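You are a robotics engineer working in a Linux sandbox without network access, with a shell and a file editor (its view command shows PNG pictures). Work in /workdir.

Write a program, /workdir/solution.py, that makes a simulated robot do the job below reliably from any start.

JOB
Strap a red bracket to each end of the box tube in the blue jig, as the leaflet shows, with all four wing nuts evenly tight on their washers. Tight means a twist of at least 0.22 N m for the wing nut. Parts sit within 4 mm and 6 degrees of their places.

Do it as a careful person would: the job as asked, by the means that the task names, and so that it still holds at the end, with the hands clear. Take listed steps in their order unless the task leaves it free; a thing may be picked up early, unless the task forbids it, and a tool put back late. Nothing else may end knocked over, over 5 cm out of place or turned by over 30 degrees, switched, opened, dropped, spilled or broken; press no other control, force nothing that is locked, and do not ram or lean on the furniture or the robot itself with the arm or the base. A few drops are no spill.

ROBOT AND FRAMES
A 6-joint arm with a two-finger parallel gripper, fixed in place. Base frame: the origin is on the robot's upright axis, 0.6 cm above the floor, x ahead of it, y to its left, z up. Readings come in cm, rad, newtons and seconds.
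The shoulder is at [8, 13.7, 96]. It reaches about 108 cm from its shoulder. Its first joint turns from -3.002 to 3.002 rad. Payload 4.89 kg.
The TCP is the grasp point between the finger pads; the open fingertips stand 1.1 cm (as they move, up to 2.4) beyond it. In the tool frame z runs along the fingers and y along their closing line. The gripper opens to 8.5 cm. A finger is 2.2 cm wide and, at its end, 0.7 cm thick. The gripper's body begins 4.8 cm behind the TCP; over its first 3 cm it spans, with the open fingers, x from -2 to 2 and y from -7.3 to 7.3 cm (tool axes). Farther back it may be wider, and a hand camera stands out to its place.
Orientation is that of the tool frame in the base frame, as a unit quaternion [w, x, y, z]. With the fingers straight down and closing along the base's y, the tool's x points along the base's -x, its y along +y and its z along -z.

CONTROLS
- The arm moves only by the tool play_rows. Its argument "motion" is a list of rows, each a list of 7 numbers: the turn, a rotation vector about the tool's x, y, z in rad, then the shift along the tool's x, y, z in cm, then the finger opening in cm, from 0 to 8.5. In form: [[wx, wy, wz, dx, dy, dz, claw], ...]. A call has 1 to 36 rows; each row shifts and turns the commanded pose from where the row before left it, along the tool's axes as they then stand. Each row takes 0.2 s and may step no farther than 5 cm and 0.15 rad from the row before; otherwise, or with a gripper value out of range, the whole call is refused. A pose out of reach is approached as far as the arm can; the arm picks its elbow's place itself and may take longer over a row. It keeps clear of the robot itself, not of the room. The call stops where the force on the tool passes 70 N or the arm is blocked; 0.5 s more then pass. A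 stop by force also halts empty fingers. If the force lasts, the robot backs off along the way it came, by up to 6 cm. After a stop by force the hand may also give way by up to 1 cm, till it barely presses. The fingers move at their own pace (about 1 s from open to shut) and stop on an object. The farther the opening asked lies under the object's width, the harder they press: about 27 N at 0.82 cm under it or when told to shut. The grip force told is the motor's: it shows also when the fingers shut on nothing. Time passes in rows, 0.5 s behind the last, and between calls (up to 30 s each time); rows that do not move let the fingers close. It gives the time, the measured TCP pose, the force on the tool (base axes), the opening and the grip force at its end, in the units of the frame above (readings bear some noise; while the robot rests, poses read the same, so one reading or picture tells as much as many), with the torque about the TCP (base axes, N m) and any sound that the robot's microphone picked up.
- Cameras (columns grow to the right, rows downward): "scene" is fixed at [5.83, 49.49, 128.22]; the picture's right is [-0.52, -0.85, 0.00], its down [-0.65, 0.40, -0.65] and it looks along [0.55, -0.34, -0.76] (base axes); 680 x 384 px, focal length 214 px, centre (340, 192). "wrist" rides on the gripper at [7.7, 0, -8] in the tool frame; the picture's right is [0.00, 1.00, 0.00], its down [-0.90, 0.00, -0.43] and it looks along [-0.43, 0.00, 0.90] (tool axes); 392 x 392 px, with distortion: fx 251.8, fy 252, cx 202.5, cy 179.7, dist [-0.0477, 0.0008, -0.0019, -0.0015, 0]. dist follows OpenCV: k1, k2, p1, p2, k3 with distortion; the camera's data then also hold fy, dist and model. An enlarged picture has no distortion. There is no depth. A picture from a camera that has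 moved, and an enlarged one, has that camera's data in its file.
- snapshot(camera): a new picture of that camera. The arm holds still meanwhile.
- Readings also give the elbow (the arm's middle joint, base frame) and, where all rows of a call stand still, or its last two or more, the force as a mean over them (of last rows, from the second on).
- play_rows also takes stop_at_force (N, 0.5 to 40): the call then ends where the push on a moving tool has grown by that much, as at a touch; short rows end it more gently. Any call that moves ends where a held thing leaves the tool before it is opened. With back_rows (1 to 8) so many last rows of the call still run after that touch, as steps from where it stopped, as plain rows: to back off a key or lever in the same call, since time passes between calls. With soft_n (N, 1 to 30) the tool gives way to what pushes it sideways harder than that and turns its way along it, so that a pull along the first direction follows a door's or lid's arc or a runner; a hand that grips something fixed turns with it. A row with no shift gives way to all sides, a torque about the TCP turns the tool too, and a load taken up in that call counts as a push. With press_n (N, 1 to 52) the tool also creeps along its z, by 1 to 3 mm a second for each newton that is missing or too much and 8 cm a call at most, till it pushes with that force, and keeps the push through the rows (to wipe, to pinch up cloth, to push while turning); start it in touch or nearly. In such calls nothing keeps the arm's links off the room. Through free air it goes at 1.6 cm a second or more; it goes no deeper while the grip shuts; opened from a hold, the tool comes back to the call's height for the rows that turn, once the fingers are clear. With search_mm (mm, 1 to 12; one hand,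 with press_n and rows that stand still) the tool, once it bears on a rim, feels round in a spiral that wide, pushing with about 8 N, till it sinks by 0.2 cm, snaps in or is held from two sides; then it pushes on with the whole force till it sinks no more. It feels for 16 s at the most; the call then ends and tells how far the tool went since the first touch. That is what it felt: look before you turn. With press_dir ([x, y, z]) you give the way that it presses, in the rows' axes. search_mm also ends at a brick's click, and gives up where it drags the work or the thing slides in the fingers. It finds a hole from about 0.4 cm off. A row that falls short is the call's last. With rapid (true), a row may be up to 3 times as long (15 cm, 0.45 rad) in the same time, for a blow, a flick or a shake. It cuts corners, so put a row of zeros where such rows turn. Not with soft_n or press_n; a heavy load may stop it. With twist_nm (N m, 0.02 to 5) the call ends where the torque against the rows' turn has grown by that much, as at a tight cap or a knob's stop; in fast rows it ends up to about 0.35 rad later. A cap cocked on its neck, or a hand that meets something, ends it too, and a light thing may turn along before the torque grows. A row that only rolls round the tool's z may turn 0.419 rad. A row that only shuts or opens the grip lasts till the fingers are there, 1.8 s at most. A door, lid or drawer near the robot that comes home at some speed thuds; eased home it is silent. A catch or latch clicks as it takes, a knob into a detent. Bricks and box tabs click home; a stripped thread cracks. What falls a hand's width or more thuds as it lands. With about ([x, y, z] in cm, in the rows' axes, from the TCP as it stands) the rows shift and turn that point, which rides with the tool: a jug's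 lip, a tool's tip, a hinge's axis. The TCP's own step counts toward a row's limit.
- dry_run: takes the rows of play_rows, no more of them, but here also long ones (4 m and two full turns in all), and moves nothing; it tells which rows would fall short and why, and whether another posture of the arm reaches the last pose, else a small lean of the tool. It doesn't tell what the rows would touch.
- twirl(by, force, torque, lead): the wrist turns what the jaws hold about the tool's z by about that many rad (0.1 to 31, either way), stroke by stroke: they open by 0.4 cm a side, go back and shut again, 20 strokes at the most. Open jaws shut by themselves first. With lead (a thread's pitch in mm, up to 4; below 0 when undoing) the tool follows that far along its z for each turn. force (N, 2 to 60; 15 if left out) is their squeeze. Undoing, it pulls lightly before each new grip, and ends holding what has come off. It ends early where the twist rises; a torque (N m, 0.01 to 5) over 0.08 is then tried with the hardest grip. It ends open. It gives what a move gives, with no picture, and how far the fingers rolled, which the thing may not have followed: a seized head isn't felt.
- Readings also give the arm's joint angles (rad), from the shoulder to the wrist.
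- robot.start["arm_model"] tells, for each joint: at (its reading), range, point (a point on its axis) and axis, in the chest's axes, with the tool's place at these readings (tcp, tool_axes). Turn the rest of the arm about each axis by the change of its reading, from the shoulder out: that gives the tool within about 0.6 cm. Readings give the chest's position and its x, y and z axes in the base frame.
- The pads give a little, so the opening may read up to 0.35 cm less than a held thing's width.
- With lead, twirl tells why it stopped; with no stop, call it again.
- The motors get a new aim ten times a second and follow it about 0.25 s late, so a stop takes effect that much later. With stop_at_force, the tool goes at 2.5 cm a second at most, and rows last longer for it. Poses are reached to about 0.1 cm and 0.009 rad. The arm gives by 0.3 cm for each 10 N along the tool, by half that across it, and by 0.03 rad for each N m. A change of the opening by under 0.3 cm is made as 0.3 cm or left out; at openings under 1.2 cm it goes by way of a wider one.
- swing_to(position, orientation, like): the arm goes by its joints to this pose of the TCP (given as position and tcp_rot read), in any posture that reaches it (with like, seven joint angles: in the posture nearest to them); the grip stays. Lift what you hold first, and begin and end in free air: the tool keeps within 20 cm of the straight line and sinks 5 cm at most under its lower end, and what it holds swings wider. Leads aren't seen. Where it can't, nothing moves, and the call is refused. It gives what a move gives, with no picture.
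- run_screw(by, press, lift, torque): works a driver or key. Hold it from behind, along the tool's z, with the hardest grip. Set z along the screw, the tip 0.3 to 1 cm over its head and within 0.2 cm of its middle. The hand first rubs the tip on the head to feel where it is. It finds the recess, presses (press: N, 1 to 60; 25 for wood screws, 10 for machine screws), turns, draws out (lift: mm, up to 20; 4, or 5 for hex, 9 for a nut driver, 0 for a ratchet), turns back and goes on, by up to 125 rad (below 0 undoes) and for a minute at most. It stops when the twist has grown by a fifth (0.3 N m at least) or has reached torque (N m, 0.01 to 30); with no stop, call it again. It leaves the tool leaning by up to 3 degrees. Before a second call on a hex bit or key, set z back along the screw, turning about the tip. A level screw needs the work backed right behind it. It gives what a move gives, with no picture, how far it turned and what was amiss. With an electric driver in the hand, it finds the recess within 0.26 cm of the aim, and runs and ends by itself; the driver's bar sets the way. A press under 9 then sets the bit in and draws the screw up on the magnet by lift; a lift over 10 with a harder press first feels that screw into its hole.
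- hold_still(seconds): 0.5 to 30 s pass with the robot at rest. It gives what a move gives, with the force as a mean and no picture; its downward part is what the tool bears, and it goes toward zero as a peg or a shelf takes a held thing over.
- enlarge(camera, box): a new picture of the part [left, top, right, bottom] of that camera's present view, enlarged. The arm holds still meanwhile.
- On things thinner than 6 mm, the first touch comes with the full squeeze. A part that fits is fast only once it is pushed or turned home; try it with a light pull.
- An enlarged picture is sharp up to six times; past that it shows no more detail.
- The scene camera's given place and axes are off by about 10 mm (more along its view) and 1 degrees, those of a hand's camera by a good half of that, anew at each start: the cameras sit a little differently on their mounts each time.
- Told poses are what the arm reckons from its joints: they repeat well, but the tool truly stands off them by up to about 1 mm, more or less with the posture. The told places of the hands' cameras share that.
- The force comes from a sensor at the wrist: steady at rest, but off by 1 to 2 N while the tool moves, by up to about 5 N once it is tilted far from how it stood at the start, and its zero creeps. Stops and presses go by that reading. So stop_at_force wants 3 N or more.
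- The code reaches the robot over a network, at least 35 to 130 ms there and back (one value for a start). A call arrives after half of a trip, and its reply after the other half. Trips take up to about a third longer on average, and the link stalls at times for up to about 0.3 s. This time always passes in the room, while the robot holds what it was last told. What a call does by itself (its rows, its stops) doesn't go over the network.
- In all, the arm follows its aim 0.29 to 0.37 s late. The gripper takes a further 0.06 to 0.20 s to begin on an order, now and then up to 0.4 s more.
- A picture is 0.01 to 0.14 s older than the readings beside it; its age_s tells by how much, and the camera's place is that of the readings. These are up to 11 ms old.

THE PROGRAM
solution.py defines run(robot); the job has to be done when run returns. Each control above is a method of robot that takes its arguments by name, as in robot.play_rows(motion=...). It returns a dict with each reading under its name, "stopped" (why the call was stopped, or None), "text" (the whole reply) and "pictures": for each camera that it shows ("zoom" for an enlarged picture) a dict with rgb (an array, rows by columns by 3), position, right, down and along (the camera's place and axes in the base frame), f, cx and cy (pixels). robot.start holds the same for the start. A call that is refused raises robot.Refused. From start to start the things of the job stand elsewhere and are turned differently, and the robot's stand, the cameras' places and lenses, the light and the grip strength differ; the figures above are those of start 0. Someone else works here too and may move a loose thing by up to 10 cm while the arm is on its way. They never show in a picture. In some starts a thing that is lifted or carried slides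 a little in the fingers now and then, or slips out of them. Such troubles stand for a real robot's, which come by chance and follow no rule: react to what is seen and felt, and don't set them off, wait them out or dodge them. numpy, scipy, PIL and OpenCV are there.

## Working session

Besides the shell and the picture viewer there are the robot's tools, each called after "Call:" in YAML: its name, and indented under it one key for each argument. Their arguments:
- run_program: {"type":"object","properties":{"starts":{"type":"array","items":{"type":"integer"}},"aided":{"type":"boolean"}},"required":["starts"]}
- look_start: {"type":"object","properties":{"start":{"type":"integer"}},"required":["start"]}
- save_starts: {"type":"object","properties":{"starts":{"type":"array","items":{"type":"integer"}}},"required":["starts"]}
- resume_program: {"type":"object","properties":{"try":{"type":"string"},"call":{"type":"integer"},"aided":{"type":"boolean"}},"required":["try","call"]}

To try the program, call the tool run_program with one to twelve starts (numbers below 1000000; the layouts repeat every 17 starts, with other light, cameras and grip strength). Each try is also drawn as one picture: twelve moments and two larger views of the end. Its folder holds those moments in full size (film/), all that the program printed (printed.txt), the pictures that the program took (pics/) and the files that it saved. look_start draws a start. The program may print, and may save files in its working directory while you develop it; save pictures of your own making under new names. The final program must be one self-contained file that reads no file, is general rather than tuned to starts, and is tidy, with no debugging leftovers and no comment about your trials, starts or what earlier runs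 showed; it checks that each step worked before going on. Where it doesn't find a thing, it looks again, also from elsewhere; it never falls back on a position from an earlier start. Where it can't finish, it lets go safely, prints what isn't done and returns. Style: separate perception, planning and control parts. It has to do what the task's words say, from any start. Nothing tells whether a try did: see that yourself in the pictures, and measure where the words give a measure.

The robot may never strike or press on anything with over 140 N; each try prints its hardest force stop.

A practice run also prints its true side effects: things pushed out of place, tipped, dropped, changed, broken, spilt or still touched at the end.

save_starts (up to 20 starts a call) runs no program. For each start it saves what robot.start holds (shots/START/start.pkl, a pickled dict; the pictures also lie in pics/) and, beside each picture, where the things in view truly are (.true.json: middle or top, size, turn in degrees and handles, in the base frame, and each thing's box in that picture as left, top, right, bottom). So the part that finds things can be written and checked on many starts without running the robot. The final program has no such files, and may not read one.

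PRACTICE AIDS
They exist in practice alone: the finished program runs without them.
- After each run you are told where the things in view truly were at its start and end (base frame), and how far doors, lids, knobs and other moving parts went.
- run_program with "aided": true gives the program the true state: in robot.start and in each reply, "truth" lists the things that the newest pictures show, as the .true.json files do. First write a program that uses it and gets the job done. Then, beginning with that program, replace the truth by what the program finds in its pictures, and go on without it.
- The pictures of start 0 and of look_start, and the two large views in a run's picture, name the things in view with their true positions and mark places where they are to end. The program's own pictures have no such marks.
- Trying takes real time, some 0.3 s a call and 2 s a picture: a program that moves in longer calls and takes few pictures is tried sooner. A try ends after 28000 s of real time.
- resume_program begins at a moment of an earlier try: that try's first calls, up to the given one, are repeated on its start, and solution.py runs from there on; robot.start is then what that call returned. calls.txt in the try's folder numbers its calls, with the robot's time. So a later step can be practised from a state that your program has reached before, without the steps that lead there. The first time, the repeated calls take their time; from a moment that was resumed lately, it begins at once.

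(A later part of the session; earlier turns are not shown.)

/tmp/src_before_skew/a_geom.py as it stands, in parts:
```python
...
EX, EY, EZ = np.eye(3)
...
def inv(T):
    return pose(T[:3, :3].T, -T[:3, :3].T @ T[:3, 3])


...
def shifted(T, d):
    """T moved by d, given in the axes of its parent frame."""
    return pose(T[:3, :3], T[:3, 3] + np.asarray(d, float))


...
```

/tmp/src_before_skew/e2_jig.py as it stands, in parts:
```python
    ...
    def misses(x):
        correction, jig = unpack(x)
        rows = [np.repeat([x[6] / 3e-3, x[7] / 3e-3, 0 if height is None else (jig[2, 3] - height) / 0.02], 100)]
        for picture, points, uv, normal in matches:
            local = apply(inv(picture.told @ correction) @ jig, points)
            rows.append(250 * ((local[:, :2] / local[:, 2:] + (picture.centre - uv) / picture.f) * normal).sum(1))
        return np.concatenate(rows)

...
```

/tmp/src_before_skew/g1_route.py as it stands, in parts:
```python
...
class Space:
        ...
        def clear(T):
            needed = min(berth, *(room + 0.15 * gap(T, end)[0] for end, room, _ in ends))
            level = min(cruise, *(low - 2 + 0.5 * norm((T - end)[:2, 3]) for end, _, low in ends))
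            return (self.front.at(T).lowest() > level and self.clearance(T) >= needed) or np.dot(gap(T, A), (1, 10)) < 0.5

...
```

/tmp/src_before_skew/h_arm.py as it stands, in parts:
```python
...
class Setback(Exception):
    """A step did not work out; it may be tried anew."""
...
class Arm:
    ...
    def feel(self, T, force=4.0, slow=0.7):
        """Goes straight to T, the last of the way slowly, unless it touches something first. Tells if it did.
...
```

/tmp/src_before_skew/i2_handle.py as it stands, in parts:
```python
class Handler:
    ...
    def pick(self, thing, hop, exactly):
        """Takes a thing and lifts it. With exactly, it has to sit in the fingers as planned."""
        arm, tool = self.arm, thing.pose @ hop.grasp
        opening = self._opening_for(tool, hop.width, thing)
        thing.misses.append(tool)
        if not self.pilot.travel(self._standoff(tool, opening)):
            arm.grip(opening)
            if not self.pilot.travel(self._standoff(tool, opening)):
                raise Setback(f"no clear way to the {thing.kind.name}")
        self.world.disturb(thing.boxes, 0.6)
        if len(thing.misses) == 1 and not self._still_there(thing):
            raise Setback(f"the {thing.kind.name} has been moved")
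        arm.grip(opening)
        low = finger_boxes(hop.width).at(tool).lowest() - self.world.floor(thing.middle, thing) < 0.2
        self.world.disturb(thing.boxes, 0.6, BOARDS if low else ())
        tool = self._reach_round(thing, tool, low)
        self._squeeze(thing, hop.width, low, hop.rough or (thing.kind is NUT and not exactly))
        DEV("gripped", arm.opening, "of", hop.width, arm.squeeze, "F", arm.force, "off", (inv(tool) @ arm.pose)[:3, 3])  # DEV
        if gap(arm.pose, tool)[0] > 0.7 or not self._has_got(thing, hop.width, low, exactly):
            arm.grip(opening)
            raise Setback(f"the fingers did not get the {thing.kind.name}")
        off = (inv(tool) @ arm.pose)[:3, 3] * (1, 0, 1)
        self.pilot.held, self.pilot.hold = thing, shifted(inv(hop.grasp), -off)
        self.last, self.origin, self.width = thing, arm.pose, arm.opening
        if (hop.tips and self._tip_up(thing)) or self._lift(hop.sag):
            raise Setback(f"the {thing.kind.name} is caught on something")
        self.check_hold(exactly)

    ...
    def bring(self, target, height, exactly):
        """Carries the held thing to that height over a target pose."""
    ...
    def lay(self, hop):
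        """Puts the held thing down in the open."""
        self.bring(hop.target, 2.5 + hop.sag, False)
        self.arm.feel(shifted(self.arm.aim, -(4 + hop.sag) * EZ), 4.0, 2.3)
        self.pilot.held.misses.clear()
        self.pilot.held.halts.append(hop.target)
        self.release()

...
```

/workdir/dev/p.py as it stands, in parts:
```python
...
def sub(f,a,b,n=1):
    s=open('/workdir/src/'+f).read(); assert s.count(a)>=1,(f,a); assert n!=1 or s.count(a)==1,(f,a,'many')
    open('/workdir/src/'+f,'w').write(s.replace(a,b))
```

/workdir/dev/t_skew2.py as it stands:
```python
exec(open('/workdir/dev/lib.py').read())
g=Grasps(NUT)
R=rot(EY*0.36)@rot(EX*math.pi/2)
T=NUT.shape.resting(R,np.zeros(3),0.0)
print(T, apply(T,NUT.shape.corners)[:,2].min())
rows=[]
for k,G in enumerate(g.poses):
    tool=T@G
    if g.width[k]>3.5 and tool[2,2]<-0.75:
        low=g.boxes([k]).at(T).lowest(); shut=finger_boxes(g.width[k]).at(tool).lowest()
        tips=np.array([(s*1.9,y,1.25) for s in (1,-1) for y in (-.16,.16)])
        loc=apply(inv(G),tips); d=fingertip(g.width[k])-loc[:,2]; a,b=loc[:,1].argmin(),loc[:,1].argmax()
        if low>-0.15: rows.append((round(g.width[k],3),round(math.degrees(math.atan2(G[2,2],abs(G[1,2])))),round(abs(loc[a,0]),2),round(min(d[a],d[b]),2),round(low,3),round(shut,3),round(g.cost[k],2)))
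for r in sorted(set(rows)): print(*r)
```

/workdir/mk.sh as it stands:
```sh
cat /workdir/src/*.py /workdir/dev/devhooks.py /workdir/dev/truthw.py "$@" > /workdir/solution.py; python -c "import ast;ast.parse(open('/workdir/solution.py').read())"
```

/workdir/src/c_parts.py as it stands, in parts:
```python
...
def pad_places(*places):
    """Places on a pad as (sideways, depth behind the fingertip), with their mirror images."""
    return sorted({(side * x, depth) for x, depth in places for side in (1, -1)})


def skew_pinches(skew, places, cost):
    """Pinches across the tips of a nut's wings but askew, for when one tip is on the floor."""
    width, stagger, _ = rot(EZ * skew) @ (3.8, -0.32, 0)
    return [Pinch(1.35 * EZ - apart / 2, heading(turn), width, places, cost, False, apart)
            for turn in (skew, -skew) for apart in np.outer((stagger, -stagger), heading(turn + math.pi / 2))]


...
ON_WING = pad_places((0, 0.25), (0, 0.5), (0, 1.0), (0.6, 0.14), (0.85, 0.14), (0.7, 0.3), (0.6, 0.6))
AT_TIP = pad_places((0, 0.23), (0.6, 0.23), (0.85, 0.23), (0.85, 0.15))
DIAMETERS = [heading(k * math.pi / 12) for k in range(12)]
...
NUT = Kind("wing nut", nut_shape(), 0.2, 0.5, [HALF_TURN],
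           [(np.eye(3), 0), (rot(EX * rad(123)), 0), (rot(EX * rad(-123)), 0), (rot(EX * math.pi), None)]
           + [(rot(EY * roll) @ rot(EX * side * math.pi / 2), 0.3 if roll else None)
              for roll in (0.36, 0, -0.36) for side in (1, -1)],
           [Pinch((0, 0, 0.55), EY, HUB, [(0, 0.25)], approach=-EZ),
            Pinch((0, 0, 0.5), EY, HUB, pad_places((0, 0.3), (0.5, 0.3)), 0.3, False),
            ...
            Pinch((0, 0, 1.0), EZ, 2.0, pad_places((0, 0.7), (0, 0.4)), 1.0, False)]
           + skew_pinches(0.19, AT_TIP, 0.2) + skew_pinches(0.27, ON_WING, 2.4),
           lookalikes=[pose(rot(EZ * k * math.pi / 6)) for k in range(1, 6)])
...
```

```bash
cd /workdir && python - <<'EOF'
exec(open('/workdir/dev/p.py').read())
sub('c_parts.py','''skew_pinches(0.19, AT_TIP, 0.2) + skew_pinches(0.27, ON_WING, 2.4),''','''skew_pinches(0.19, AT_TIP, 0.2) + skew_pinches(0.26, ON_WING, 1.4),''')
sub('c_parts.py','''AT_TIP = pad_places((0, 0.23), (0.6, 0.23), (0.85, 0.23), (0.85, 0.15))''','''AT_TIP = pad_places((0, 0.21), (0.6, 0.21), (0.85, 0.21))''')
sub('i2_handle.py','''        """Puts the held thing down in the open."""
        self.bring(hop.target, 2.5 + hop.sag, False)
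        self.arm.feel(shifted(self.arm.aim, -(4 + hop.sag) * EZ), 4.0, 2.3)
        self.pilot.held.misses.clear()
        self.pilot.held.halts.append(hop.target)
''','''        """Puts the held thing down in the open. A nut is not pressed on the bench, as it could spring from the fingers."""
        thing = self.pilot.held
        beyond = 0.0 if thing.kind is NUT else 1.5
        self.bring(hop.target, 2.5 + hop.sag, False)
        self.arm.feel(shifted(hop.target, -beyond * EZ) @ inv(self.pilot.hold), 4.0, beyond + 0.8)
        thing.misses.clear()
        thing.halts.append(hop.target)
''')
sub('i2_handle.py','''is caught on something")''','''could not be lifted")''')
sub('i2_handle.py','''raise Setback(f"the {thing.kind.name} has been moved")''','''raise Setback(f"the {thing.kind.name} does not seem to be where it was")''')
EOF
python dev/t_skew2.py | grep 3.792
export OMP_NUM_THREADS=1 OPENBLAS_NUM_THREADS=1; rm /tmp/sk_*; (for g in "3 6 14" "10 12 16"; do python dev/t_skew.py $g > /tmp/sk_${g// /_}.txt 2>&1 & done; wait); cat /tmp/sk_*.txt; cat src/i1_scout.py
```

```text
3.792 -30 0.56 0.16 -0.147 -0.104 1.08
3.792 -30 0.76 0.16 -0.147 -0.104 1.08
3.792 -20 0.62 0.18 -0.123 -0.081 1.08
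3.792 -20 0.76 0.18 -0.123 -0.081 1.08
3.792 -10 0.43 0.19 -0.134 -0.091 0.88
3.792 -10 0.5 0.19 -0.134 -0.091 0.88
3.792 -10 0.68 0.19 -0.091 -0.049 1.08
3.792 -10 0.75 0.19 -0.091 -0.049 1.08
3.792 0 0.1 0.21 -0.051 -0.009 0.77
3.792 0 0.5 0.21 -0.051 -0.009 0.88
3.792 0 0.7 0.21 -0.051 -0.009 0.88
3.792 0 0.75 0.21 -0.051 -0.009 1.08
3.792 0 0.95 0.21 -0.051 -0.009 1.08
3.792 10 0.63 0.23 -0.134 -0.091 0.88
3.792 10 0.7 0.23 -0.134 -0.091 0.88
3.792 10 0.88 0.23 -0.091 -0.049 1.08
3.792 10 0.95 0.23 -0.091 -0.049 1.08
3.792 20 0.81 0.24 -0.123 -0.081 1.08
3.792 20 0.94 0.24 -0.123 -0.081 1.08
3.792 30 0.73 0.26 -0.147 -0.104 1.08
3.792 30 0.94 0.26 -0.147 -0.104 1.08
10 [(10,10,3.792050939838107,1.9)] up 1.00 roll 0.00 skew 0.19 w 3.79 clear 0.85 contacts x -0.58,-0.19 d 0.11,0.18 (top 0.65,0.72) tgt h 0.00 tilt 0.00 fing 0.85
10 [(10,11,2.0,2.5),(6,65,3.7545476935166398,4.5)] up 0.00 roll 0.00 skew 0.00 w 2.00 clear 0.26 contacts x 1.84,1.84 d -0.09,-0.09 (top -0.08,-0.08) tgt h 0.00 tilt 1.57 fing 0.25
10 [(10,65,3.792050939838107,3.2)] up 0.00 roll -0.35 skew 0.19 w 3.79 clear -0.01 contacts x 0.10,0.10 d 0.61,0.21 (top 0.60,0.22) tgt h 0.00 tilt 0.45 fing 0.20
10 [(0,21,2.0,2.1),(6,65,3.7545476935166398,4.5)] up 0.00 roll 0.00 skew 0.00 w 2.00 clear 0.45 contacts x 1.90,1.90 d 0.24,0.24 (top 0.24,0.24) tgt h 0.00 tilt 1.57 fing 0.08
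10 [(30,46,3.8,2.3)] up 0.00 roll 0.00 skew 0.00 w 3.80 clear 0.39 contacts x 0.69,0.69 d 0.11,0.11 (top 0.39,0.39) tgt h 0.00 tilt 0.25 fing 0.02
12 [(43,54,3.8,3.0)] up -0.54 roll 0.00 skew 0.00 w 3.80 clear 0.06 contacts x -0.53,-0.53 d -0.03,-0.03 (top 0.06,0.06) tgt h 0.00 tilt 0.45 fing 0.12
12 ROUGH up -0.42 roll 0.00 skew 0.42 w 1.86 clear 0.18 contacts x -2.32,0.40 d 0.89,-0.36 (top 0.52,-0.70) tgt h 0.00 tilt 2.01 fing 0.18
12 [(0,21,2.0,2.6),(6,65,3.7545476935166398,4.5)] up 0.00 roll 0.00 skew 0.00 w 2.00 clear 0.45 contacts x 1.90,1.90 d 0.24,0.24 (top 0.24,0.24) tgt h 0.00 tilt 1.57 fing 0.08
12 [(35,27,3.8,1.1),(63,46,3.8,2.6)] up -0.42 roll 0.00 skew 0.00 w 3.80 clear 0.13 contacts x -0.89,-0.89 d 0.31,0.31 (top -0.17,-0.17) tgt h 0.00 tilt 2.15 fing 0.06
12 [(10,65,3.792050939838107,3.3)] up 0.00 roll 0.35 skew 0.19 w 3.79 clear -0.01 contacts x -0.70,-0.70 d 0.61,0.21 (top 0.60,0.22) tgt h 0.00 tilt 0.45 fing 0.74
12 [(20,56,3.8,1.5)] up 0.00 roll 0.00 skew 0.00 w 3.80 clear -0.00 contacts x 0.04,0.04 d 0.32,0.32 (top 0.50,0.50) tgt h 0.00 tilt 0.25 fing 0.33
16 [(0,21,2.0,2.2),(6,65,3.7545476935166398,4.5)] up 0.00 roll 0.00 skew 0.00 w 2.00 clear 0.45 contacts x 1.90,1.90 d 0.24,0.24 (top 0.24,0.24) tgt h 0.00 tilt 1.57 fing 0.08
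16 [(10,65,3.792050939838107,3.3)] up 0.00 roll -0.35 skew 0.19 w 3.79 clear -0.01 contacts x -0.70,-0.70 d 0.21,0.61 (top 0.22,0.60) tgt h 0.00 tilt 0.45 fing 0.74
16 [(0,64,3.8,2.5)] up 0.00 roll 0.00 skew 0.00 w 3.80 clear 0.25 contacts x 0.70,0.70 d 0.44,0.44 (top 0.44,0.44) tgt h 0.00 tilt 0.45 fing 0.87
16 [(10,54,3.8,2.0)] up 0.00 roll 0.00 skew 0.00 w 3.80 clear 0.16 contacts x 0.07,0.07 d 0.33,0.33 (top 0.42,0.42) tgt h 0.00 tilt 0.45 fing 0.40
16 [(10,74,3.8,4.6)] up 0.00 roll 0.00 skew 0.00 w 3.80 clear 0.17 contacts x 0.73,0.73 d 0.46,0.46 (top 0.36,0.36) tgt h 0.40 tilt 0.45 fing 1.34
3 [(40,36,3.8,1.4)] up 0.00 roll 0.00 skew 0.00 w 3.80 clear 0.06 contacts x -0.63,-0.63 d 0.41,0.41 (top 0.77,0.77) tgt h 0.00 tilt 0.25 fing 0.04
3 [(3,3,3.8,2.2),(63,46,3.8,2.6)] up -0.54 roll 0.00 skew 0.00 w 3.80 clear 0.27 contacts x -1.02,-1.02 d 0.05,0.05 (top -0.22,-0.22) tgt h 0.00 tilt 2.15 fing 0.27
3 [(10,11,2.0,1.7),(6,65,3.7545476935166398,4.5)] up 0.00 roll 0.00 skew 0.00 w 2.00 clear 0.26 contacts x 1.84,1.84 d -0.09,-0.09 (top -0.08,-0.08) tgt h 0.00 tilt 1.57 fing 0.25
3 [(63,46,3.8,2.6)] up -0.54 roll 0.00 skew 0.00 w 3.80 clear 0.01 contacts x 0.69,0.69 d 0.11,0.11 (top 0.39,0.39) tgt h 0.00 tilt 0.25 fing 0.02
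3 [(10,65,3.792050939838107,3.3)] up 0.00 roll -0.35 skew 0.19 w 3.79 clear -0.01 contacts x 0.70,0.70 d 0.61,0.21 (top 0.60,0.22) tgt h 0.00 tilt 0.45 fing 0.74
3 [(0,64,3.8,2.4)] up 0.00 roll 0.00 skew 0.00 w 3.80 clear 0.35 contacts x 0.10,0.10 d 0.34,0.34 (top 0.34,0.34) tgt h 0.00 tilt 0.45 fing 0.38
6 [(30,9,2.0,3.1),(6,65,3.7545476935166398,4.5)] up 0.00 roll 0.00 skew 0.00 w 2.00 clear -0.05 contacts x 1.73,1.73 d 1.21,1.21 (top 1.19,1.19) tgt h 0.00 tilt 1.57 fing 0.27
6 [(50,26,3.8,1.5)] up 0.00 roll 0.00 skew 0.00 w 3.80 clear 0.08 contacts x -0.66,-0.66 d 0.42,0.42 (top 0.84,0.84) tgt h 0.00 tilt 0.25 fing 0.24
6 [(20,56,3.8,2.4)] up 0.00 roll 0.00 skew 0.00 w 3.80 clear 0.23 contacts x -0.04,-0.04 d 0.07,0.07 (top 0.25,0.25) tgt h 0.00 tilt 0.25 fing 0.47
6 ROUGH up -0.54 roll 0.00 skew 0.49 w 2.94 clear 0.28 contacts x 1.91,-1.26 d 0.15,0.42 (top -0.15,0.12) tgt h 0.00 tilt 2.15 fing 0.28
6 [(10,65,3.792050939838107,3.3)] up 0.00 roll 0.35 skew 0.19 w 3.79 clear -0.01 contacts x -0.70,-0.70 d 0.61,0.21 (top 0.60,0.22) tgt h 0.00 tilt 0.45 fing 0.74
6 [(3,3,3.8,0.5),(53,44,3.8,3.0)] up -0.54 roll 0.00 skew 0.00 w 3.80 clear 0.20 contacts x 0.17,0.17 d 0.16,0.16 (top -0.11,-0.11) tgt h 0.00 tilt 2.15 fing 0.20
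14 [(0,64,3.8,2.8)] up 0.00 roll 0.00 skew 0.00 w 3.80 clear 0.25 contacts x 0.70,0.70 d 0.44,0.44 (top 0.44,0.44) tgt h 0.00 tilt 0.45 fing 0.87
14 [(29,3,3.8,2.1),(63,46,3.8,2.6)] up -0.02 roll 0.00 skew 0.00 w 3.80 clear 0.59 contacts x 1.02,1.02 d 0.05,0.05 (top -0.22,-0.22) tgt h 0.00 tilt 2.15 fing 0.27
14 [(10,11,2.0,1.9),(6,65,3.7545476935166398,4.5)] up 0.00 roll 0.00 skew 0.00 w 2.00 clear 0.26 contacts x -1.90,-1.90 d 0.57,0.57 (top 0.56,0.56) tgt h 0.00 tilt 1.57 fing 0.25
14 [(63,46,3.8,2.6)] up -0.54 roll 0.00 skew 0.00 w 3.80 clear 0.01 contacts x 0.69,0.69 d 0.11,0.11 (top 0.39,0.39) tgt h 0.00 tilt 0.25 fing 0.02
14 [(10,65,3.792050939838107,3.2)] up 0.00 roll 0.35 skew 0.19 w 3.79 clear -0.01 contacts x 0.10,0.10 d 0.21,0.61 (top 0.22,0.60) tgt h 0.00 tilt 0.45 fing 0.20
14 [(20,56,3.8,1.5)] up 0.00 roll 0.00 skew 0.00 w 3.80 clear -0.00 contacts x 0.04,0.04 d 0.32,0.32 (top 0.50,0.50) tgt h 0.00 tilt 0.25 fing 0.33
class Pilot:
    """Takes the hand, and the thing it holds, about the workplace without touching anything."""

    def __init__(self, arm, world):
        self.arm, self.world = arm, world
        self.held, self.hold = None, None

    def space(self):
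        world = self.world
        load = None if self.held is None else self.held.shape.boxes.at(self.hold)
        return Space(self.arm.kin, Boxes.join([world.obstacles(self.held), world.doubtful()]), self.arm.opening, load)

    def travel(self, T):
        """Goes to a tool pose; tells if there was a clear way."""
        step, height = (4.5, 7) if self.held is None else (3.0, 3 if self.held.kind.small else 7)
        for pace, berth in ((1.0, 1.5), (0.5, 0.5)):
            route = self.space().route(self.arm.aim, T, pace * step, self.world.bench + height, berth)
            if route is not None:
                self.arm.follow(route + route[-1:])
                return True
        return False


class Scout:
    """Carries the camera to where it is needed, and keeps what is known of the workplace up to date."""

    STATIONS = ((-43, -5), (-43, 15), (-20, 15), (-20, -7), (3, -7), (3, 15), (25, 15), (25, -7))

    def __init__(self, pilot, eye):
        self.pilot, self.eye, self.arm, self.world = pilot, eye, pilot.arm, pilot.world
        self.patience = 180     # how many more pictures may be searched in vain

    def view(self, target, distances, elevations, azimuths, suits=lambda eye: True):
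        """Aims the camera at a point; angles are in degrees, azimuths against the jig's y. Tells if it could."""
        if self.arm.opening < 8 and Space(self.arm.kin, self.world.obstacles(), 8.5).clearance(self.arm.aim) > 0.5:
            self.arm.grip(8.5)
        ahead = azimuth(self.world.jig[:3, 1])
        poses = self.pilot.space().viewpoints(self.eye.mount, target, distances, np.radians(elevations),
                                              ahead + np.radians(azimuths), self.arm.aim)
        return any(suits((T @ self.eye.mount)[:3, 3]) and self.pilot.travel(T) for T in poses)

    def overviews(self, targets, distance, elevation, turn):
        """A whole picture of each of these points."""
        return [self.eye.take() for target in targets
                if any(self.view(target, distance + np.array([0, 6, 12]), elevation - np.array([0, 10, 20]), turn + np.array(sides))
                       for sides in ([0], [25, -25, 50, -50]))]

    def close_ups(self, thing):
        """Up to three pictures of a thing, from well separated sides that leave it in open view."""
        middle, pictures = thing.middle, []
        points = apply(thing.pose, thing.shape.points[::7])
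        screens, distance = self.world.obstacles(thing)[1:], 14 + 1.5 * thing.shape.radius

        def suits(eye, apart, shown):
            return (all(angle_between(eye - middle, p.eye - middle) > rad(apart) for p in pictures)
                    and np.mean(screens.entry(eye, points) > 0.99) >= shown)

        for apart, shown in ((42, 0.9), (35, 0.7), (35, 0.4), (25, 0.0)):
            elevations = (62, 45) if shown > 0.5 else (62, 45, 108, 35)
            while len(pictures) < 3 and self.view(
                    middle, (distance, distance + 7), np.add(elevations, 0 if pictures else 9), range(-180, 180, 30),
                    lambda eye: suits(eye, apart, shown)):
                pictures.append(self.eye.frame(points, 1.5))
        return pictures

    def get_bearings(self):
        """Finds out exactly where the jig is, how the camera sits on the hand, and what lies where."""
        world = self.world
        world.things, world.surveyed = [], False
        for picture in self.overviews([world.jig[:3, 3]], 36, 75, 0):
            world.jig = upright_jig(fit_jig(picture, [*blue_patches(picture), world.jig])[0])
        ring = ((65, 0), (38, 0), (38, 80), (65, 130), (95, 90), (95, 0), (95, -90), (65, -130), (38, -80))
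        of_jig = [self.eye.take() for elevation, turn in ring
                  if self.view(world.jig[:3, 3], (23, 27, 32), (elevation, 0.7 * elevation + 20), [turn])]
        for reach in ((1.6, 1.2, 0.8, 0.5), (0.8, 0.5), ()):
            self._calibrate(of_jig, reach, None)
        pictures = of_jig + self.overviews(self._stations(), 36, 78, 0) + self.overviews([apply(world.jig, (0, 24, 10))], 45, 38, 0)
        world.things.append(Thing(LEAFLET, find_leaflet(pictures, world)))
        for kind, count in STOCK.items():
            for T in itertools.islice(candidates(kind, pictures, world, False), count):
                world.things.append(Thing(kind, T))
        world.surveyed = True
        before = world.jig
        self._calibrate(of_jig, (), self._touch_plate())
        for thing in world.things:
            thing.pose = world.jig @ inv(before) @ thing.pose
        for kind, count in STOCK.items():
            self._take_stock(kind, count, pictures)
        return True

    def _take_stock(self, kind, count, pictures):
        """Looks closely at what seemed to be such things, and for those that are missing."""
        world = self.world
        doubtful = [thing for thing in world.all(kind) if not self.examine(thing, 0.9)]
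        world.things = [thing for thing in world.things if thing not in doubtful]
        near = [board.middle for board in world.all(PEG_BOARD) if kind is WASHER] + [None]
        while len(world.all(kind)) < count:
            if not (self._pick_out(kind, pictures, 0.9) or self.search(kind, near[0], 2)):
                return world.things.extend(doubtful if kind in BOARDS else [])

    def _stations(self):
        return apply(self.world.jig, [(x, y, 0) for x, y in self.STATIONS])

    def _touch_plate(self):
        """The height of the jig's plate by a touch where it is bare, or None."""
        over = self.world.jig @ pose(frame_zx(-EZ, -EY), (0, 0, fingertip(0)))
        spots = [over @ pose(None, (x, y, 0)) for x in (0, -4, 4) for y in (0, -1.5, 1.5)]
        others = Boxes.join([thing.boxes for thing in self.world.things])
        self.arm.grip(0)
        for spot in sorted(spots, key=lambda T: -min(6.0, others.distance(T[:3, 3])[0]))[::3]:
            if self.pilot.travel(shifted(spot, 3 * EZ)):
                touched = self.arm.feel(shifted(spot, -0.8 * EZ), slow=1.6)
                height = self.arm.pose[2, 3] - fingertip(0)
                self.arm.line(shifted(spot, 7 * EZ))
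                DEV("touch", height - self.world.jig[2, 3])  # DEV
                if touched and abs(height - self.world.jig[2, 3]) < 0.5:
                    return height
        return None

    def _calibrate(self, pictures, reach, height):
        fits = [(p, *fit(JIG, self.world.jig, [p], (*reach, 0.3, 0.2, 0.1))) for p in pictures]
        best = max((score for _, _, score in fits), default=0)
        sightings = [(p, T) for p, T, score in fits if score > max(0.25, 0.7 * best)]
        if len(sightings) < 3:
            raise Setback("the jig could not be made out")
        self.eye.correction, self.world.jig = calibrate(sightings, height)
        DEV("calibrate", [round(s, 2) for _, _, s in fits], self.eye.correction[:3, 3], self.world.jig[:3, 3])  # DEV
        for picture in pictures:
            picture.camera = picture.told @ self.eye.correction

    def examine(self, thing, strictness=1.0):
        """Finds a thing's exact pose near where it is thought to be. Tells if it is there."""
        for _ in range(2):
            pictures = self.close_ups(thing)
            T, score = recognise(thing, pictures, self.world)
            DEV_fit("examine", thing, thing.pose if T is None else T, score, pictures, self.world)  # DEV
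            if score < 0.7 * strictness * thing.kind.sure:
                return False
            shift, turn = thing.kind.miss(T, thing.pose)
            if shift > 0.4 or turn > 0.3:
                thing.misses.clear()
            thing.exact = score > strictness * thing.kind.sure
            if thing.exact or not thing.fitted:
                thing.pose = T
            if shift < 1.3:
                break
        return thing.exact

    def search(self, kind, near=None, rounds=4):
        """Looks for such a thing that is not among the known ones: round a place, then all over. None if in vain."""
        looks = [(self._stations(), 34, 80, [0], 1.0), (self._stations(), 28, 62, [60, -60], 0.85),
                 (self._stations(), 27, 85, [20, 160], 0.75)]
        if near is not None:
            looks.insert(0, ([near], 28, 72, [0, 90, -90], 0.9))
        for targets, distance, elevation, turns, strictness in looks[:rounds]:
            pictures = [picture for turn in turns for picture in self.overviews(targets, distance, elevation, turn)]
            thing = self._pick_out(kind, pictures, strictness if kind.small else max(strictness, 0.9))
            if thing:
                return thing
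            self.patience -= len(pictures)
            if self.patience < 0:
                raise Impasse(f"a {kind.name} could not be found")
        return None

    def _pick_out(self, kind, pictures, strictness):
        """A further thing of this kind that the pictures hint at and a close look bears out, or None."""
        for T in itertools.islice(candidates(kind, pictures, self.world, True), 5):
            thing = Thing(kind, T)
            self.world.things.append(thing)
            if self.examine(thing, strictness):
                return thing
            self.world.things.remove(thing)
        return None

    def locate(self, thing):
        """The thing, or one like it, with its own pose and those of the loose things beside it known exactly."""
        kind, expected = thing.kind, thing.middle
        if not thing.exact and not self.examine(thing):
            self.world.things.remove(thing)
            thing = self.search(kind, expected, 2)
        self.world.fallen = None
        if thing is None:
            raise Setback(f"a {kind.name} is not where it was")
        if norm(thing.middle - expected) > 0.6:
            self.world.disturb(thing.boxes, 3.0, BOARDS if kind.small else PARTS + BOARDS)
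            thing.exact = True
        for other in self.world.near(thing.boxes, 6.0, BOARDS) + self.world.near(thing.boxes, 2.5):
            if not (other.exact or other.fitted or self.examine(other, 0.85)):
                self.world.things.remove(other)
                if not self.search(other.kind, other.middle, 1) and other.kind in BOARDS:
                    self.world.things.append(other)
        return thing
```

```bash
cd /workdir && cat dev/full.py && sh mk.sh dev/full.py
```

```text
DEV_plain=run
def run(robot): DEV_run(DEV_plain,robot)
```

Call:
run_program:
  starts: [110,122,125,127,129,131,133,134,135,128]

```text
start 110: the program ran to its end; ended at 1875 s after 980 calls; force stops 0; side effects: none; picture: runs/046_start110/film.png
truly, at the start (base frame, cm): box tube middle [30.5, 84.6, 76.1], turned 68.0 degrees; black bolt strap middle [65.2, 68.3, 73.6], turned -54.0 degrees; red angle bracket middle [49.0, 79.0, 76.9], turned -130.0 degrees; large washer middle [72.9, 36.1, 75.4], turned -142.0 degrees; large washer middle [76.6, 31.4, 75.4], turned -142.0 degrees; black bolt strap middle [74.4, 59.9, 73.6], turned -59.0 degrees; red angle bracket middle [54.8, 74.2, 76.9], turned -130.0 degrees; large washer middle [76.9, 39.2, 75.4], turned -142.0 degrees; large washer middle [80.6, 34.5, 75.4], turned -142.0 degrees; wing nut middle [58.5, 40.1, 74.0], turned -86.0 degrees; wing nut middle [79.5, 57.1, 73.9], turned -109.0 degrees; wing nut middle [65.4, 42.3, 74.6], turned -75.0 degrees; wing nut middle [85.0, 46.8, 74.0], turned -83.0 degrees
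truly, at the end (base frame, cm): box tube middle [59.8, 54.0, 77.1], turned 129.0 degrees; black bolt strap middle [53.9, 61.3, 77.6], turned 38.0 degrees; red angle bracket middle [65.9, 46.5, 78.5], turned 39.0 degrees; large washer middle [50.7, 58.8, 80.5], turned -121.0 degrees; large washer middle [62.4, 44.2, 80.5], turned 17.0 degrees; black bolt strap middle [65.7, 46.7, 77.6], turned 38.0 degrees; red angle bracket middle [53.7, 61.5, 78.5], turned -142.0 degrees; large washer middle [57.2, 63.9, 80.5], turned -143.0 degrees; large washer middle [68.9, 49.3, 80.5], turned 12.0 degrees; wing nut middle [50.7, 58.8, 81.7], turned -4.0 degrees; wing nut middle [68.9, 49.3, 81.7], turned 165.0 degrees; wing nut middle [57.2, 63.8, 81.7], turned 160.0 degrees; wing nut middle [62.4, 44.2, 81.7], turned -36.0 degrees; peg board middle [72.8, 32.2, 74.4], turned -52.0 degrees; leaflet middle [77.3, 76.4, 87.8], turned -50.0 degrees; batten board middle [51.5, 77.0, 75.8], turned -40.0 degrees
Setback: the fingers did not get the wing nut.
Both brackets are strapped on, and all four wing nuts are tight.

start 122: the program ran to its end; ended at 1984 s after 938 calls; force stops 0; side effects: none; picture: runs/046_start122/film.png
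truly, at the start (base frame, cm): box tube middle [26.3, 80.8, 77.8], turned 124.0 degrees; black bolt strap middle [57.9, 62.0, 75.3], turned -39.0 degrees; red angle bracket middle [39.8, 70.1, 78.6], turned -135.0 degrees; large washer middle [78.9, 42.7, 77.1], turned -129.0 degrees; large washer middle [83.6, 38.9, 77.1], turned -129.0 degrees; black bolt strap middle [67.9, 54.8, 75.3], turned -27.0 degrees; red angle bracket middle [45.1, 64.8, 78.6], turned -135.0 degrees; large washer middle [82.1, 46.6, 77.1], turned -129.0 degrees; large washer middle [86.8, 42.8, 77.1], turned -129.0 degrees; wing nut middle [73.0, 20.0, 75.6], turned 92.0 degrees; wing nut middle [53.9, 35.7, 75.6], turned 19.0 degrees; wing nut middle [64.3, 44.6, 76.3], turned -48.0 degrees; wing nut middle [71.1, 57.3, 75.6], turned 134.0 degrees
truly, at the end (base frame, cm): box tube middle [57.5, 48.6, 78.8], turned 141.0 degrees; black bolt strap middle [50.3, 54.4, 79.3], turned 51.0 degrees; red angle bracket middle [65.0, 42.6, 80.2], turned 51.0 degrees; large washer middle [52.8, 57.6, 82.2], turned -134.0 degrees; large washer middle [67.4, 45.9, 82.2], turned -26.0 degrees; black bolt strap middle [64.8, 42.7, 79.3], turned -129.0 degrees; red angle bracket middle [50.1, 54.6, 80.2], turned -129.0 degrees; large washer middle [47.7, 51.2, 82.2], turned -116.0 degrees; large washer middle [62.2, 39.5, 82.2], turned 106.0 degrees; wing nut middle [62.2, 39.6, 83.3], turned 145.0 degrees; wing nut middle [47.7, 51.2, 83.3], turned 163.0 degrees; wing nut middle [52.8, 57.6, 83.3], turned -22.0 degrees; wing nut middle [67.4, 45.9, 83.3], turned 146.0 degrees; batten board middle [42.1, 67.8, 77.5], turned -45.0 degrees; leaflet middle [72.7, 72.0, 89.5], turned -39.0 degrees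; peg board middle [79.7, 38.8, 76.1], turned -39.0 degrees
Both brackets are strapped on, and all four wing nuts are tight.

start 125: the program ran to its end; ended at 1926 s after 949 calls; force stops 0; side effects: none; picture: runs/046_start125/film.png
truly, at the start (base frame, cm): box tube middle [39.7, 73.7, 76.9], turned -140.0 degrees; black bolt strap middle [59.0, 54.2, 74.4], turned -40.0 degrees; red angle bracket middle [43.1, 64.7, 77.7], turned -144.0 degrees; large washer middle [68.1, 23.5, 76.2], turned -129.0 degrees; large washer middle [72.8, 19.7, 76.2], turned -129.0 degrees; black bolt strap middle [67.2, 44.4, 74.4], turned -55.0 degrees; red angle bracket middle [47.5, 58.7, 77.7], turned -144.0 degrees; large washer middle [71.3, 27.3, 76.2], turned -129.0 degrees; large washer middle [75.9, 23.5, 76.2], turned -129.0 degrees; wing nut middle [70.7, 39.7, 74.7], turned -59.0 degrees; wing nut middle [68.3, 46.0, 74.7], turned 21.0 degrees; wing nut middle [70.3, 34.1, 74.7], turned 39.0 degrees; wing nut middle [50.8, 43.1, 75.4], turned -119.0 degrees; batten board middle [45.0, 62.2, 76.6], turned -54.0 degrees; leaflet middle [67.2, 63.4, 88.6], turned -48.0 degrees
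truly, at the end (base frame, cm): box tube middle [54.5, 39.1, 77.9], turned 132.0 degrees; black bolt strap middle [48.2, 45.9, 78.4], turned 41.0 degrees; red angle bracket middle [61.0, 32.0, 79.3], turned 42.0 degrees; large washer middle [45.1, 43.2, 81.3], turned 138.0 degrees; large washer middle [57.8, 29.4, 81.3], turned -62.0 degrees; black bolt strap middle [60.8, 32.1, 78.4], turned 42.0 degrees; red angle bracket middle [48.1, 46.2, 79.3], turned -139.0 degrees; large washer middle [51.3, 48.6, 81.3], turned 33.0 degrees; large washer middle [63.9, 34.9, 81.3], turned -52.0 degrees; wing nut middle [63.9, 34.9, 82.4], turned 144.0 degrees; wing nut middle [45.1, 43.2, 82.4], turned -22.0 degrees; wing nut middle [57.8, 29.4, 82.4], turned -44.0 degrees; wing nut middle [51.3, 48.7, 82.4], turned -29.0 degrees; leaflet middle [67.2, 63.4, 88.6], turned -48.0 degrees; batten board middle [45.0, 62.1, 76.6], turned -54.0 degrees; peg board middle [68.8, 19.6, 75.2], turned -39.0 degrees
Both brackets are strapped on, and all four wing nuts are tight.

start 127: the program ran to its end; ended at 1938 s after 1034 calls; force stops 0; side effects: none; picture: runs/046_start127/film.png
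truly, at the start (base frame, cm): box tube middle [30.5, 84.6, 76.1], turned 68.0 degrees; black bolt strap middle [65.2, 68.3, 73.6], turned -54.0 degrees; red angle bracket middle [49.0, 79.0, 76.9], turned -130.0 degrees; large washer middle [72.9, 36.1, 75.4], turned -142.0 degrees; large washer middle [76.6, 31.4, 75.4], turned -142.0 degrees; black bolt strap middle [74.4, 59.9, 73.6], turned -59.0 degrees; red angle bracket middle [54.8, 74.2, 76.9], turned -130.0 degrees; large washer middle [76.9, 39.2, 75.4], turned -142.0 degrees; large washer middle [80.6, 34.5, 75.4], turned -142.0 degrees; wing nut middle [58.0, 40.0, 73.8], turned -86.0 degrees; wing nut middle [80.3, 56.3, 73.8], turned -124.0 degrees; wing nut middle [65.6, 42.4, 74.6], turned -74.0 degrees; wing nut middle [85.0, 46.8, 74.0], turned -83.0 degrees
truly, at the end (base frame, cm): box tube middle [59.8, 54.0, 77.2], turned 129.0 degrees; black bolt strap middle [54.1, 61.2, 77.6], turned -141.0 degrees; red angle bracket middle [65.9, 46.5, 78.5], turned 39.0 degrees; large washer middle [50.9, 58.6, 80.5], turned -49.0 degrees; large washer middle [62.5, 44.1, 80.5], turned -51.0 degrees; black bolt strap middle [65.7, 46.7, 77.6], turned 39.0 degrees; red angle bracket middle [53.8, 61.3, 78.5], turned -142.0 degrees; large washer middle [57.3, 63.7, 80.5], turned -19.0 degrees; large washer middle [68.9, 49.2, 80.5], turned -26.0 degrees; wing nut middle [68.9, 49.2, 81.7], turned 145.0 degrees; wing nut middle [57.2, 63.7, 81.7], turned 160.0 degrees; wing nut middle [50.9, 58.6, 81.7], turned 168.0 degrees; wing nut middle [62.5, 44.1, 81.7], turned 141.0 degrees; batten board middle [51.5, 77.0, 75.8], turned -40.0 degrees; leaflet middle [77.3, 76.4, 87.8], turned -50.0 degrees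; peg board middle [72.8, 32.2, 74.4], turned -52.0 degrees
Setback: a move was cut short (stopped in row 19: the held thing left the tool; the commanded pose is now the measured one).
Setback: the fingers did not get the strap.
Both brackets are strapped on, and all four wing nuts are tight.

start 129: the program ran to its end; ended at 2100 s after 1074 calls; force stops 0; side effects: none; picture: runs/046_start129/film.png
truly, at the start (base frame, cm): box tube middle [14.2, 82.3, 76.5], turned 57.0 degrees; black bolt strap middle [49.4, 74.4, 74.0], turned -26.0 degrees; red angle bracket middle [26.3, 74.4, 77.3], turned -105.0 degrees; large washer middle [65.4, 49.9, 75.8], turned -117.0 degrees; large washer middle [70.8, 47.2, 75.8], turned -117.0 degrees; black bolt strap middle [59.8, 65.9, 74.0], turned -39.0 degrees; red angle bracket middle [33.6, 72.4, 77.3], turned -105.0 degrees; large washer middle [73.0, 51.7, 75.8], turned -117.0 degrees; wing nut middle [73.0, 39.8, 74.3], turned 172.0 degrees; wing nut middle [58.7, 62.6, 75.6], turned 88.0 degrees; wing nut middle [67.1, 64.9, 74.3], turned -10.0 degrees; wing nut middle [79.4, 54.2, 74.3], turned -123.0 degrees; peg board middle [67.0, 46.3, 74.8], turned -27.0 degrees; square picket middle [75.9, 29.4, 84.2], turned -31.0 degrees; square picket middle [78.2, 33.3, 84.2], turned -31.0 degrees; square picket middle [80.6, 37.1, 84.2], turned -31.0 degrees
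truly, at the end (base frame, cm): box tube middle [48.1, 57.9, 77.5], turned -31.0 degrees; black bolt strap middle [40.1, 62.8, 78.0], turned 58.0 degrees; red angle bracket middle [56.4, 53.0, 78.9], turned 58.0 degrees; large washer middle [38.0, 59.3, 80.9], turned -41.0 degrees; large washer middle [54.0, 49.6, 80.9], turned -33.0 degrees; black bolt strap middle [56.2, 53.1, 78.0], turned -122.0 degrees; red angle bracket middle [39.9, 62.9, 78.9], turned -122.0 degrees; large washer middle [42.3, 66.3, 80.9], turned -122.0 degrees; large washer middle [58.4, 56.6, 80.9], turned -24.0 degrees; wing nut middle [54.0, 49.6, 82.0], turned -35.0 degrees; wing nut middle [38.0, 59.3, 82.0], turned -4.0 degrees; wing nut middle [42.3, 66.3, 82.0], turned 172.0 degrees; wing nut middle [58.4, 56.6, 82.0], turned 156.0 degrees; peg board middle [67.0, 46.3, 74.8], turned -27.0 degrees; leaflet middle [61.1, 82.1, 88.2], turned -32.0 degrees; batten board middle [29.4, 73.5, 76.2], turned -15.0 degrees
Setback: a move was cut short (stopped in row 5: the held thing left the tool; the commanded pose is now the measured one).
Setback: a move was cut short (stopped in row 19: the held thing left the tool; the commanded pose is now the measured one).
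Setback: a move was cut short (stopped in row 11: the held thing left the tool; the commanded pose is now the measured one).
Both brackets are strapped on, and all four wing nuts are tight.

start 131: the program ran to its end; ended at 2071 s after 1075 calls; force stops 0; side effects: none; picture: runs/046_start131/film.png
truly, at the start (base frame, cm): box tube middle [24.4, 78.7, 76.5], turned 111.0 degrees; black bolt strap middle [57.0, 68.5, 74.0], turned -62.0 degrees; red angle bracket middle [33.2, 63.4, 77.3], turned -133.0 degrees; large washer middle [72.7, 41.3, 75.8], turned -135.0 degrees; large washer middle [76.9, 37.0, 75.8], turned -135.0 degrees; black bolt strap middle [70.7, 55.7, 74.0], turned -48.0 degrees; red angle bracket middle [38.6, 58.3, 77.3], turned -133.0 degrees; large washer middle [76.2, 44.8, 75.8], turned -135.0 degrees; large washer middle [80.5, 40.5, 75.8], turned -135.0 degrees; wing nut middle [56.3, 50.9, 75.0], turned -122.0 degrees; wing nut middle [62.2, 37.8, 74.3], turned 106.0 degrees; wing nut middle [71.3, 33.8, 75.6], turned 101.0 degrees; wing nut middle [67.4, 42.7, 74.3], turned -54.0 degrees; batten board middle [35.5, 61.3, 76.2], turned -43.0 degrees
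truly, at the end (base frame, cm): box tube middle [54.9, 51.6, 77.6], turned 134.0 degrees; black bolt strap middle [48.4, 58.3, 78.0], turned 42.0 degrees; red angle bracket middle [61.6, 44.7, 79.0], turned 43.0 degrees; large washer middle [51.5, 61.1, 81.0], turned -117.0 degrees; large washer middle [64.4, 47.6, 81.0], turned -137.0 degrees; black bolt strap middle [61.4, 44.8, 78.0], turned -137.0 degrees; red angle bracket middle [48.4, 58.5, 79.0], turned -137.0 degrees; large washer middle [45.4, 55.6, 81.0], turned -122.0 degrees; large washer middle [58.4, 42.0, 81.0], turned -161.0 degrees; wing nut middle [45.4, 55.5, 82.1], turned 161.0 degrees; wing nut middle [58.4, 42.0, 82.1], turned -33.0 degrees; wing nut middle [64.4, 47.6, 82.1], turned 152.0 degrees; wing nut middle [51.5, 61.0, 82.1], turned 159.0 degrees; peg board middle [73.2, 36.9, 74.8], turned -43.0 degrees; batten board middle [35.5, 61.3, 76.2], turned -43.0 degrees; leaflet middle [69.2, 75.7, 88.2], turned -48.0 degrees
Setback: a move was cut short (stopped in row 12: the held thing left the tool; the commanded pose is now the measured one).
Setback: the wing nut does not seem to be where it was.
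Setback: a move was cut short (stopped in row 16: the held thing left the tool; the commanded pose is now the measured one).
Both brackets are strapped on, and all four wing nuts are tight.

start 133: the program ran to its end; ended at 2757 s after 1370 calls; force stops 0; side effects: none; picture: runs/046_start133/film.png
truly, at the start (base frame, cm): box tube middle [33.9, 76.0, 77.1], turned 72.0 degrees; black bolt strap middle [71.7, 59.8, 74.6], turned -47.0 degrees; red angle bracket middle [53.9, 71.3, 77.9], turned -156.0 degrees; large washer middle [88.0, 24.6, 76.4], turned -134.0 degrees; black bolt strap middle [80.5, 50.4, 74.6], turned -46.0 degrees; red angle bracket middle [57.0, 64.5, 77.9], turned -156.0 degrees; wing nut middle [81.3, 47.0, 74.9], turned 81.0 degrees; wing nut middle [84.0, 19.9, 76.1], turned 148.0 degrees; wing nut middle [73.9, 29.3, 74.8], turned 74.0 degrees; square picket middle [87.3, 10.2, 84.8], turned -47.0 degrees; square picket middle [90.6, 13.2, 84.8], turned -47.0 degrees; square picket middle [94.0, 16.3, 84.8], turned -47.0 degrees; peg board middle [84.1, 24.9, 75.4], turned -44.0 degrees
truly, at the end (base frame, cm): box tube middle [68.6, 45.2, 78.1], turned 132.0 degrees; black bolt strap middle [62.3, 52.1, 78.6], turned 42.0 degrees; red angle bracket middle [62.2, 52.2, 79.5], turned -138.0 degrees; large washer middle [59.2, 49.3, 81.5], turned -145.0 degrees; large washer middle [71.8, 35.5, 81.5], turned -6.0 degrees; black bolt strap middle [74.9, 38.3, 78.6], turned 42.0 degrees; red angle bracket middle [75.0, 38.1, 79.5], turned 42.0 degrees; large washer middle [65.3, 54.8, 81.5], turned -115.0 degrees; large washer middle [78.0, 41.0, 81.5], turned -70.0 degrees; wing nut middle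 [59.3, 49.3, 82.6], turned 139.0 degrees; wing nut middle [65.4, 54.8, 82.6], turned 149.0 degrees; wing nut middle [77.9, 41.1, 82.6], turned 146.0 degrees; wing nut middle [71.8, 35.6, 82.6], turned 105.0 degrees; leaflet middle [89.4, 61.8, 88.8], turned -46.0 degrees; batten board middle [54.0, 72.0, 76.8], turned -83.0 degrees; peg board middle [84.0, 24.9, 75.4], turned -44.0 degrees
Setback: the strap could not be lifted.
Both brackets are strapped on, and all four wing nuts are tight.

start 134: the program ran to its end; ended at 1930 s after 968 calls; force stops 0; side effects: none; picture: runs/046_start134/film.png
truly, at the start (base frame, cm): box tube middle [26.9, 79.3, 77.8], turned -171.0 degrees; black bolt strap middle [54.5, 61.7, 75.3], turned -44.0 degrees; red angle bracket middle [32.4, 63.1, 78.6], turned -137.0 degrees; large washer middle [69.7, 27.8, 77.1], turned -135.0 degrees; black bolt strap middle [66.8, 48.5, 75.3], turned -45.0 degrees; red angle bracket middle [37.5, 57.6, 78.6], turned -137.0 degrees; large washer middle [73.3, 31.3, 77.1], turned -135.0 degrees; wing nut middle [58.2, 20.0, 75.7], turned -179.0 degrees; wing nut middle [47.5, 33.0, 75.6], turned 25.0 degrees; wing nut middle [76.9, 42.0, 75.6], turned 142.0 degrees; wing nut middle [52.7, 23.9, 75.6], turned -122.0 degrees; square picket middle [70.7, 11.8, 85.5], turned -46.0 degrees; square picket middle [74.0, 14.9, 85.5], turned -46.0 degrees; square picket middle [77.2, 18.0, 85.5], turned -46.0 degrees; square picket middle [80.5, 21.1, 85.5], turned -46.0 degrees; punched rail middle [91.1, -7.4, 76.6], turned -46.0 degrees
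truly, at the end (base frame, cm): box tube middle [51.4, 46.6, 78.8], turned 134.0 degrees; black bolt strap middle [44.9, 53.3, 79.2], turned 43.0 degrees; red angle bracket middle [58.0, 39.6, 80.2], turned 43.0 degrees; large washer middle [41.9, 50.6, 82.2], turned -131.0 degrees; large washer middle [54.9, 36.9, 82.2], turned -126.0 degrees; black bolt strap middle [57.9, 39.7, 79.2], turned 43.0 degrees; red angle bracket middle [44.7, 53.5, 80.2], turned -137.0 degrees; large washer middle [47.9, 56.1, 82.2], turned -121.0 degrees; large washer middle [60.8, 42.6, 82.2], turned 29.0 degrees; wing nut middle [54.9, 36.9, 83.3], turned -40.0 degrees; wing nut middle [47.9, 56.1, 83.3], turned -19.0 degrees; wing nut middle [60.8, 42.6, 83.3], turned 154.0 degrees; wing nut middle [41.9, 50.6, 83.3], turned -26.0 degrees; peg board middle [65.8, 28.1, 76.1], turned -45.0 degrees; leaflet middle [69.8, 65.3, 89.5], turned -45.0 degrees; batten board middle [34.6, 60.8, 77.5], turned -47.0 degrees
Both brackets are strapped on, and all four wing nuts are tight.

start 135: the program ran to its end; ended at 2003 s after 1074 calls; force stops 0; side effects: none; picture: runs/046_start135/film.png
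truly, at the start (base frame, cm): box tube middle [12.8, 93.1, 77.2], turned 69.0 degrees; black bolt strap middle [48.0, 75.0, 74.7], turned -47.0 degrees; red angle bracket middle [25.0, 80.7, 78.0], turned -100.0 degrees; large washer middle [61.8, 46.7, 76.5], turned -117.0 degrees; large washer middle [67.2, 44.0, 76.5], turned -117.0 degrees; black bolt strap middle [57.9, 65.6, 74.7], turned -41.0 degrees; red angle bracket middle [32.4, 79.4, 78.0], turned -100.0 degrees; large washer middle [64.1, 51.2, 76.5], turned -117.0 degrees; large washer middle [69.5, 48.4, 76.5], turned -117.0 degrees; wing nut middle [67.5, 60.6, 74.9], turned 144.0 degrees; wing nut middle [48.2, 46.6, 75.0], turned 83.0 degrees; wing nut middle [43.9, 42.1, 75.0], turned 117.0 degrees; wing nut middle [71.6, 43.4, 75.0], turned 50.0 degrees; batten board middle [28.1, 80.2, 76.9], turned -10.0 degrees
truly, at the end (base frame, cm): box tube middle [46.2, 59.3, 78.2], turned 142.0 degrees; black bolt strap middle [38.8, 65.0, 78.6], turned 52.0 degrees; red angle bracket middle [53.8, 53.5, 79.6], turned 51.0 degrees; large washer middle [36.3, 61.7, 81.6], turned -34.0 degrees; large washer middle [51.0, 50.3, 81.6], turned 58.0 degrees; black bolt strap middle [53.5, 53.6, 78.6], turned 51.0 degrees; red angle bracket middle [38.7, 65.1, 79.6], turned -128.0 degrees; large washer middle [41.3, 68.2, 81.6], turned 18.0 degrees; large washer middle [56.2, 56.8, 81.6], turned 32.0 degrees; wing nut middle [56.1, 56.8, 82.7], turned 151.0 degrees; wing nut middle [41.3, 68.2, 82.7], turned 170.0 degrees; wing nut middle [36.3, 61.7, 82.7], turned -12.0 degrees; wing nut middle [51.0, 50.4, 82.7], turned 152.0 degrees; peg board middle [63.4, 43.1, 75.5], turned -27.0 degrees; batten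 board middle [28.1, 80.2, 76.9], turned -10.0 degrees; leaflet middle [61.4, 80.5, 88.9], turned -38.0 degrees
Setback: the bracket slipped out of the fingers.
Setback: no clear way for the wing nut.
Setback: the wing nut could not be lifted.
Both brackets are strapped on, and all four wing nuts are tight.

start 128: the program ran to its end; ended at 1857 s after 953 calls; force stops 0; side effects: none; picture: runs/046_start128/film.png
truly, at the start (base frame, cm): box tube middle [10.1, 84.8, 76.2], turned -140.0 degrees; black bolt strap middle [45.7, 80.9, 73.7], turned -33.0 degrees; red angle bracket middle [23.3, 83.3, 77.0], turned -128.0 degrees; large washer middle [62.2, 58.7, 75.5], turned -125.0 degrees; large washer middle [67.1, 55.3, 75.5], turned -125.0 degrees; black bolt strap middle [59.0, 73.9, 73.7], turned -29.0 degrees; red angle bracket middle [29.2, 78.7, 77.0], turned -128.0 degrees; large washer middle [65.1, 62.8, 75.5], turned -125.0 degrees; large washer middle [70.0, 59.4, 75.5], turned -125.0 degrees; wing nut middle [52.1, 68.3, 74.9], turned 117.0 degrees; wing nut middle [62.7, 52.5, 75.2], turned 124.0 degrees; wing nut middle [45.7, 50.0, 73.9], turned 168.0 degrees; wing nut middle [67.2, 46.0, 74.0], turned -120.0 degrees
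truly, at the end (base frame, cm): box tube middle [44.3, 67.0, 77.2], turned 145.0 degrees; black bolt strap middle [36.7, 72.4, 77.7], turned 54.0 degrees; red angle bracket middle [52.1, 61.6, 78.6], turned 55.0 degrees; large washer middle [39.1, 75.7, 80.6], turned -127.0 degrees; large washer middle [54.3, 64.9, 80.6], turned -40.0 degrees; black bolt strap middle [51.8, 61.7, 77.7], turned 54.0 degrees; red angle bracket middle [36.5, 72.6, 78.6], turned -126.0 degrees; large washer middle [34.2, 69.1, 80.6], turned -135.0 degrees; large washer middle [49.4, 58.3, 80.6], turned -124.0 degrees; wing nut middle [39.1, 75.7, 81.7], turned 167.0 degrees; wing nut middle [54.3, 65.0, 81.7], turned 164.0 degrees; wing nut middle [34.2, 69.1, 81.7], turned -177.0 degrees; wing nut middle [49.4, 58.4, 81.7], turned 157.0 degrees; peg board middle [63.3, 54.9, 74.5], turned -35.0 degrees; leaflet middle [54.6, 91.3, 87.9], turned -35.0 degrees; batten board middle [25.8, 81.4, 75.9], turned -38.0 degrees
Setback: the wing nut does not seem to be where it was.
Setback: the wing nut does not seem to be where it was.
Both brackets are strapped on, and all four wing nuts are tight.
```

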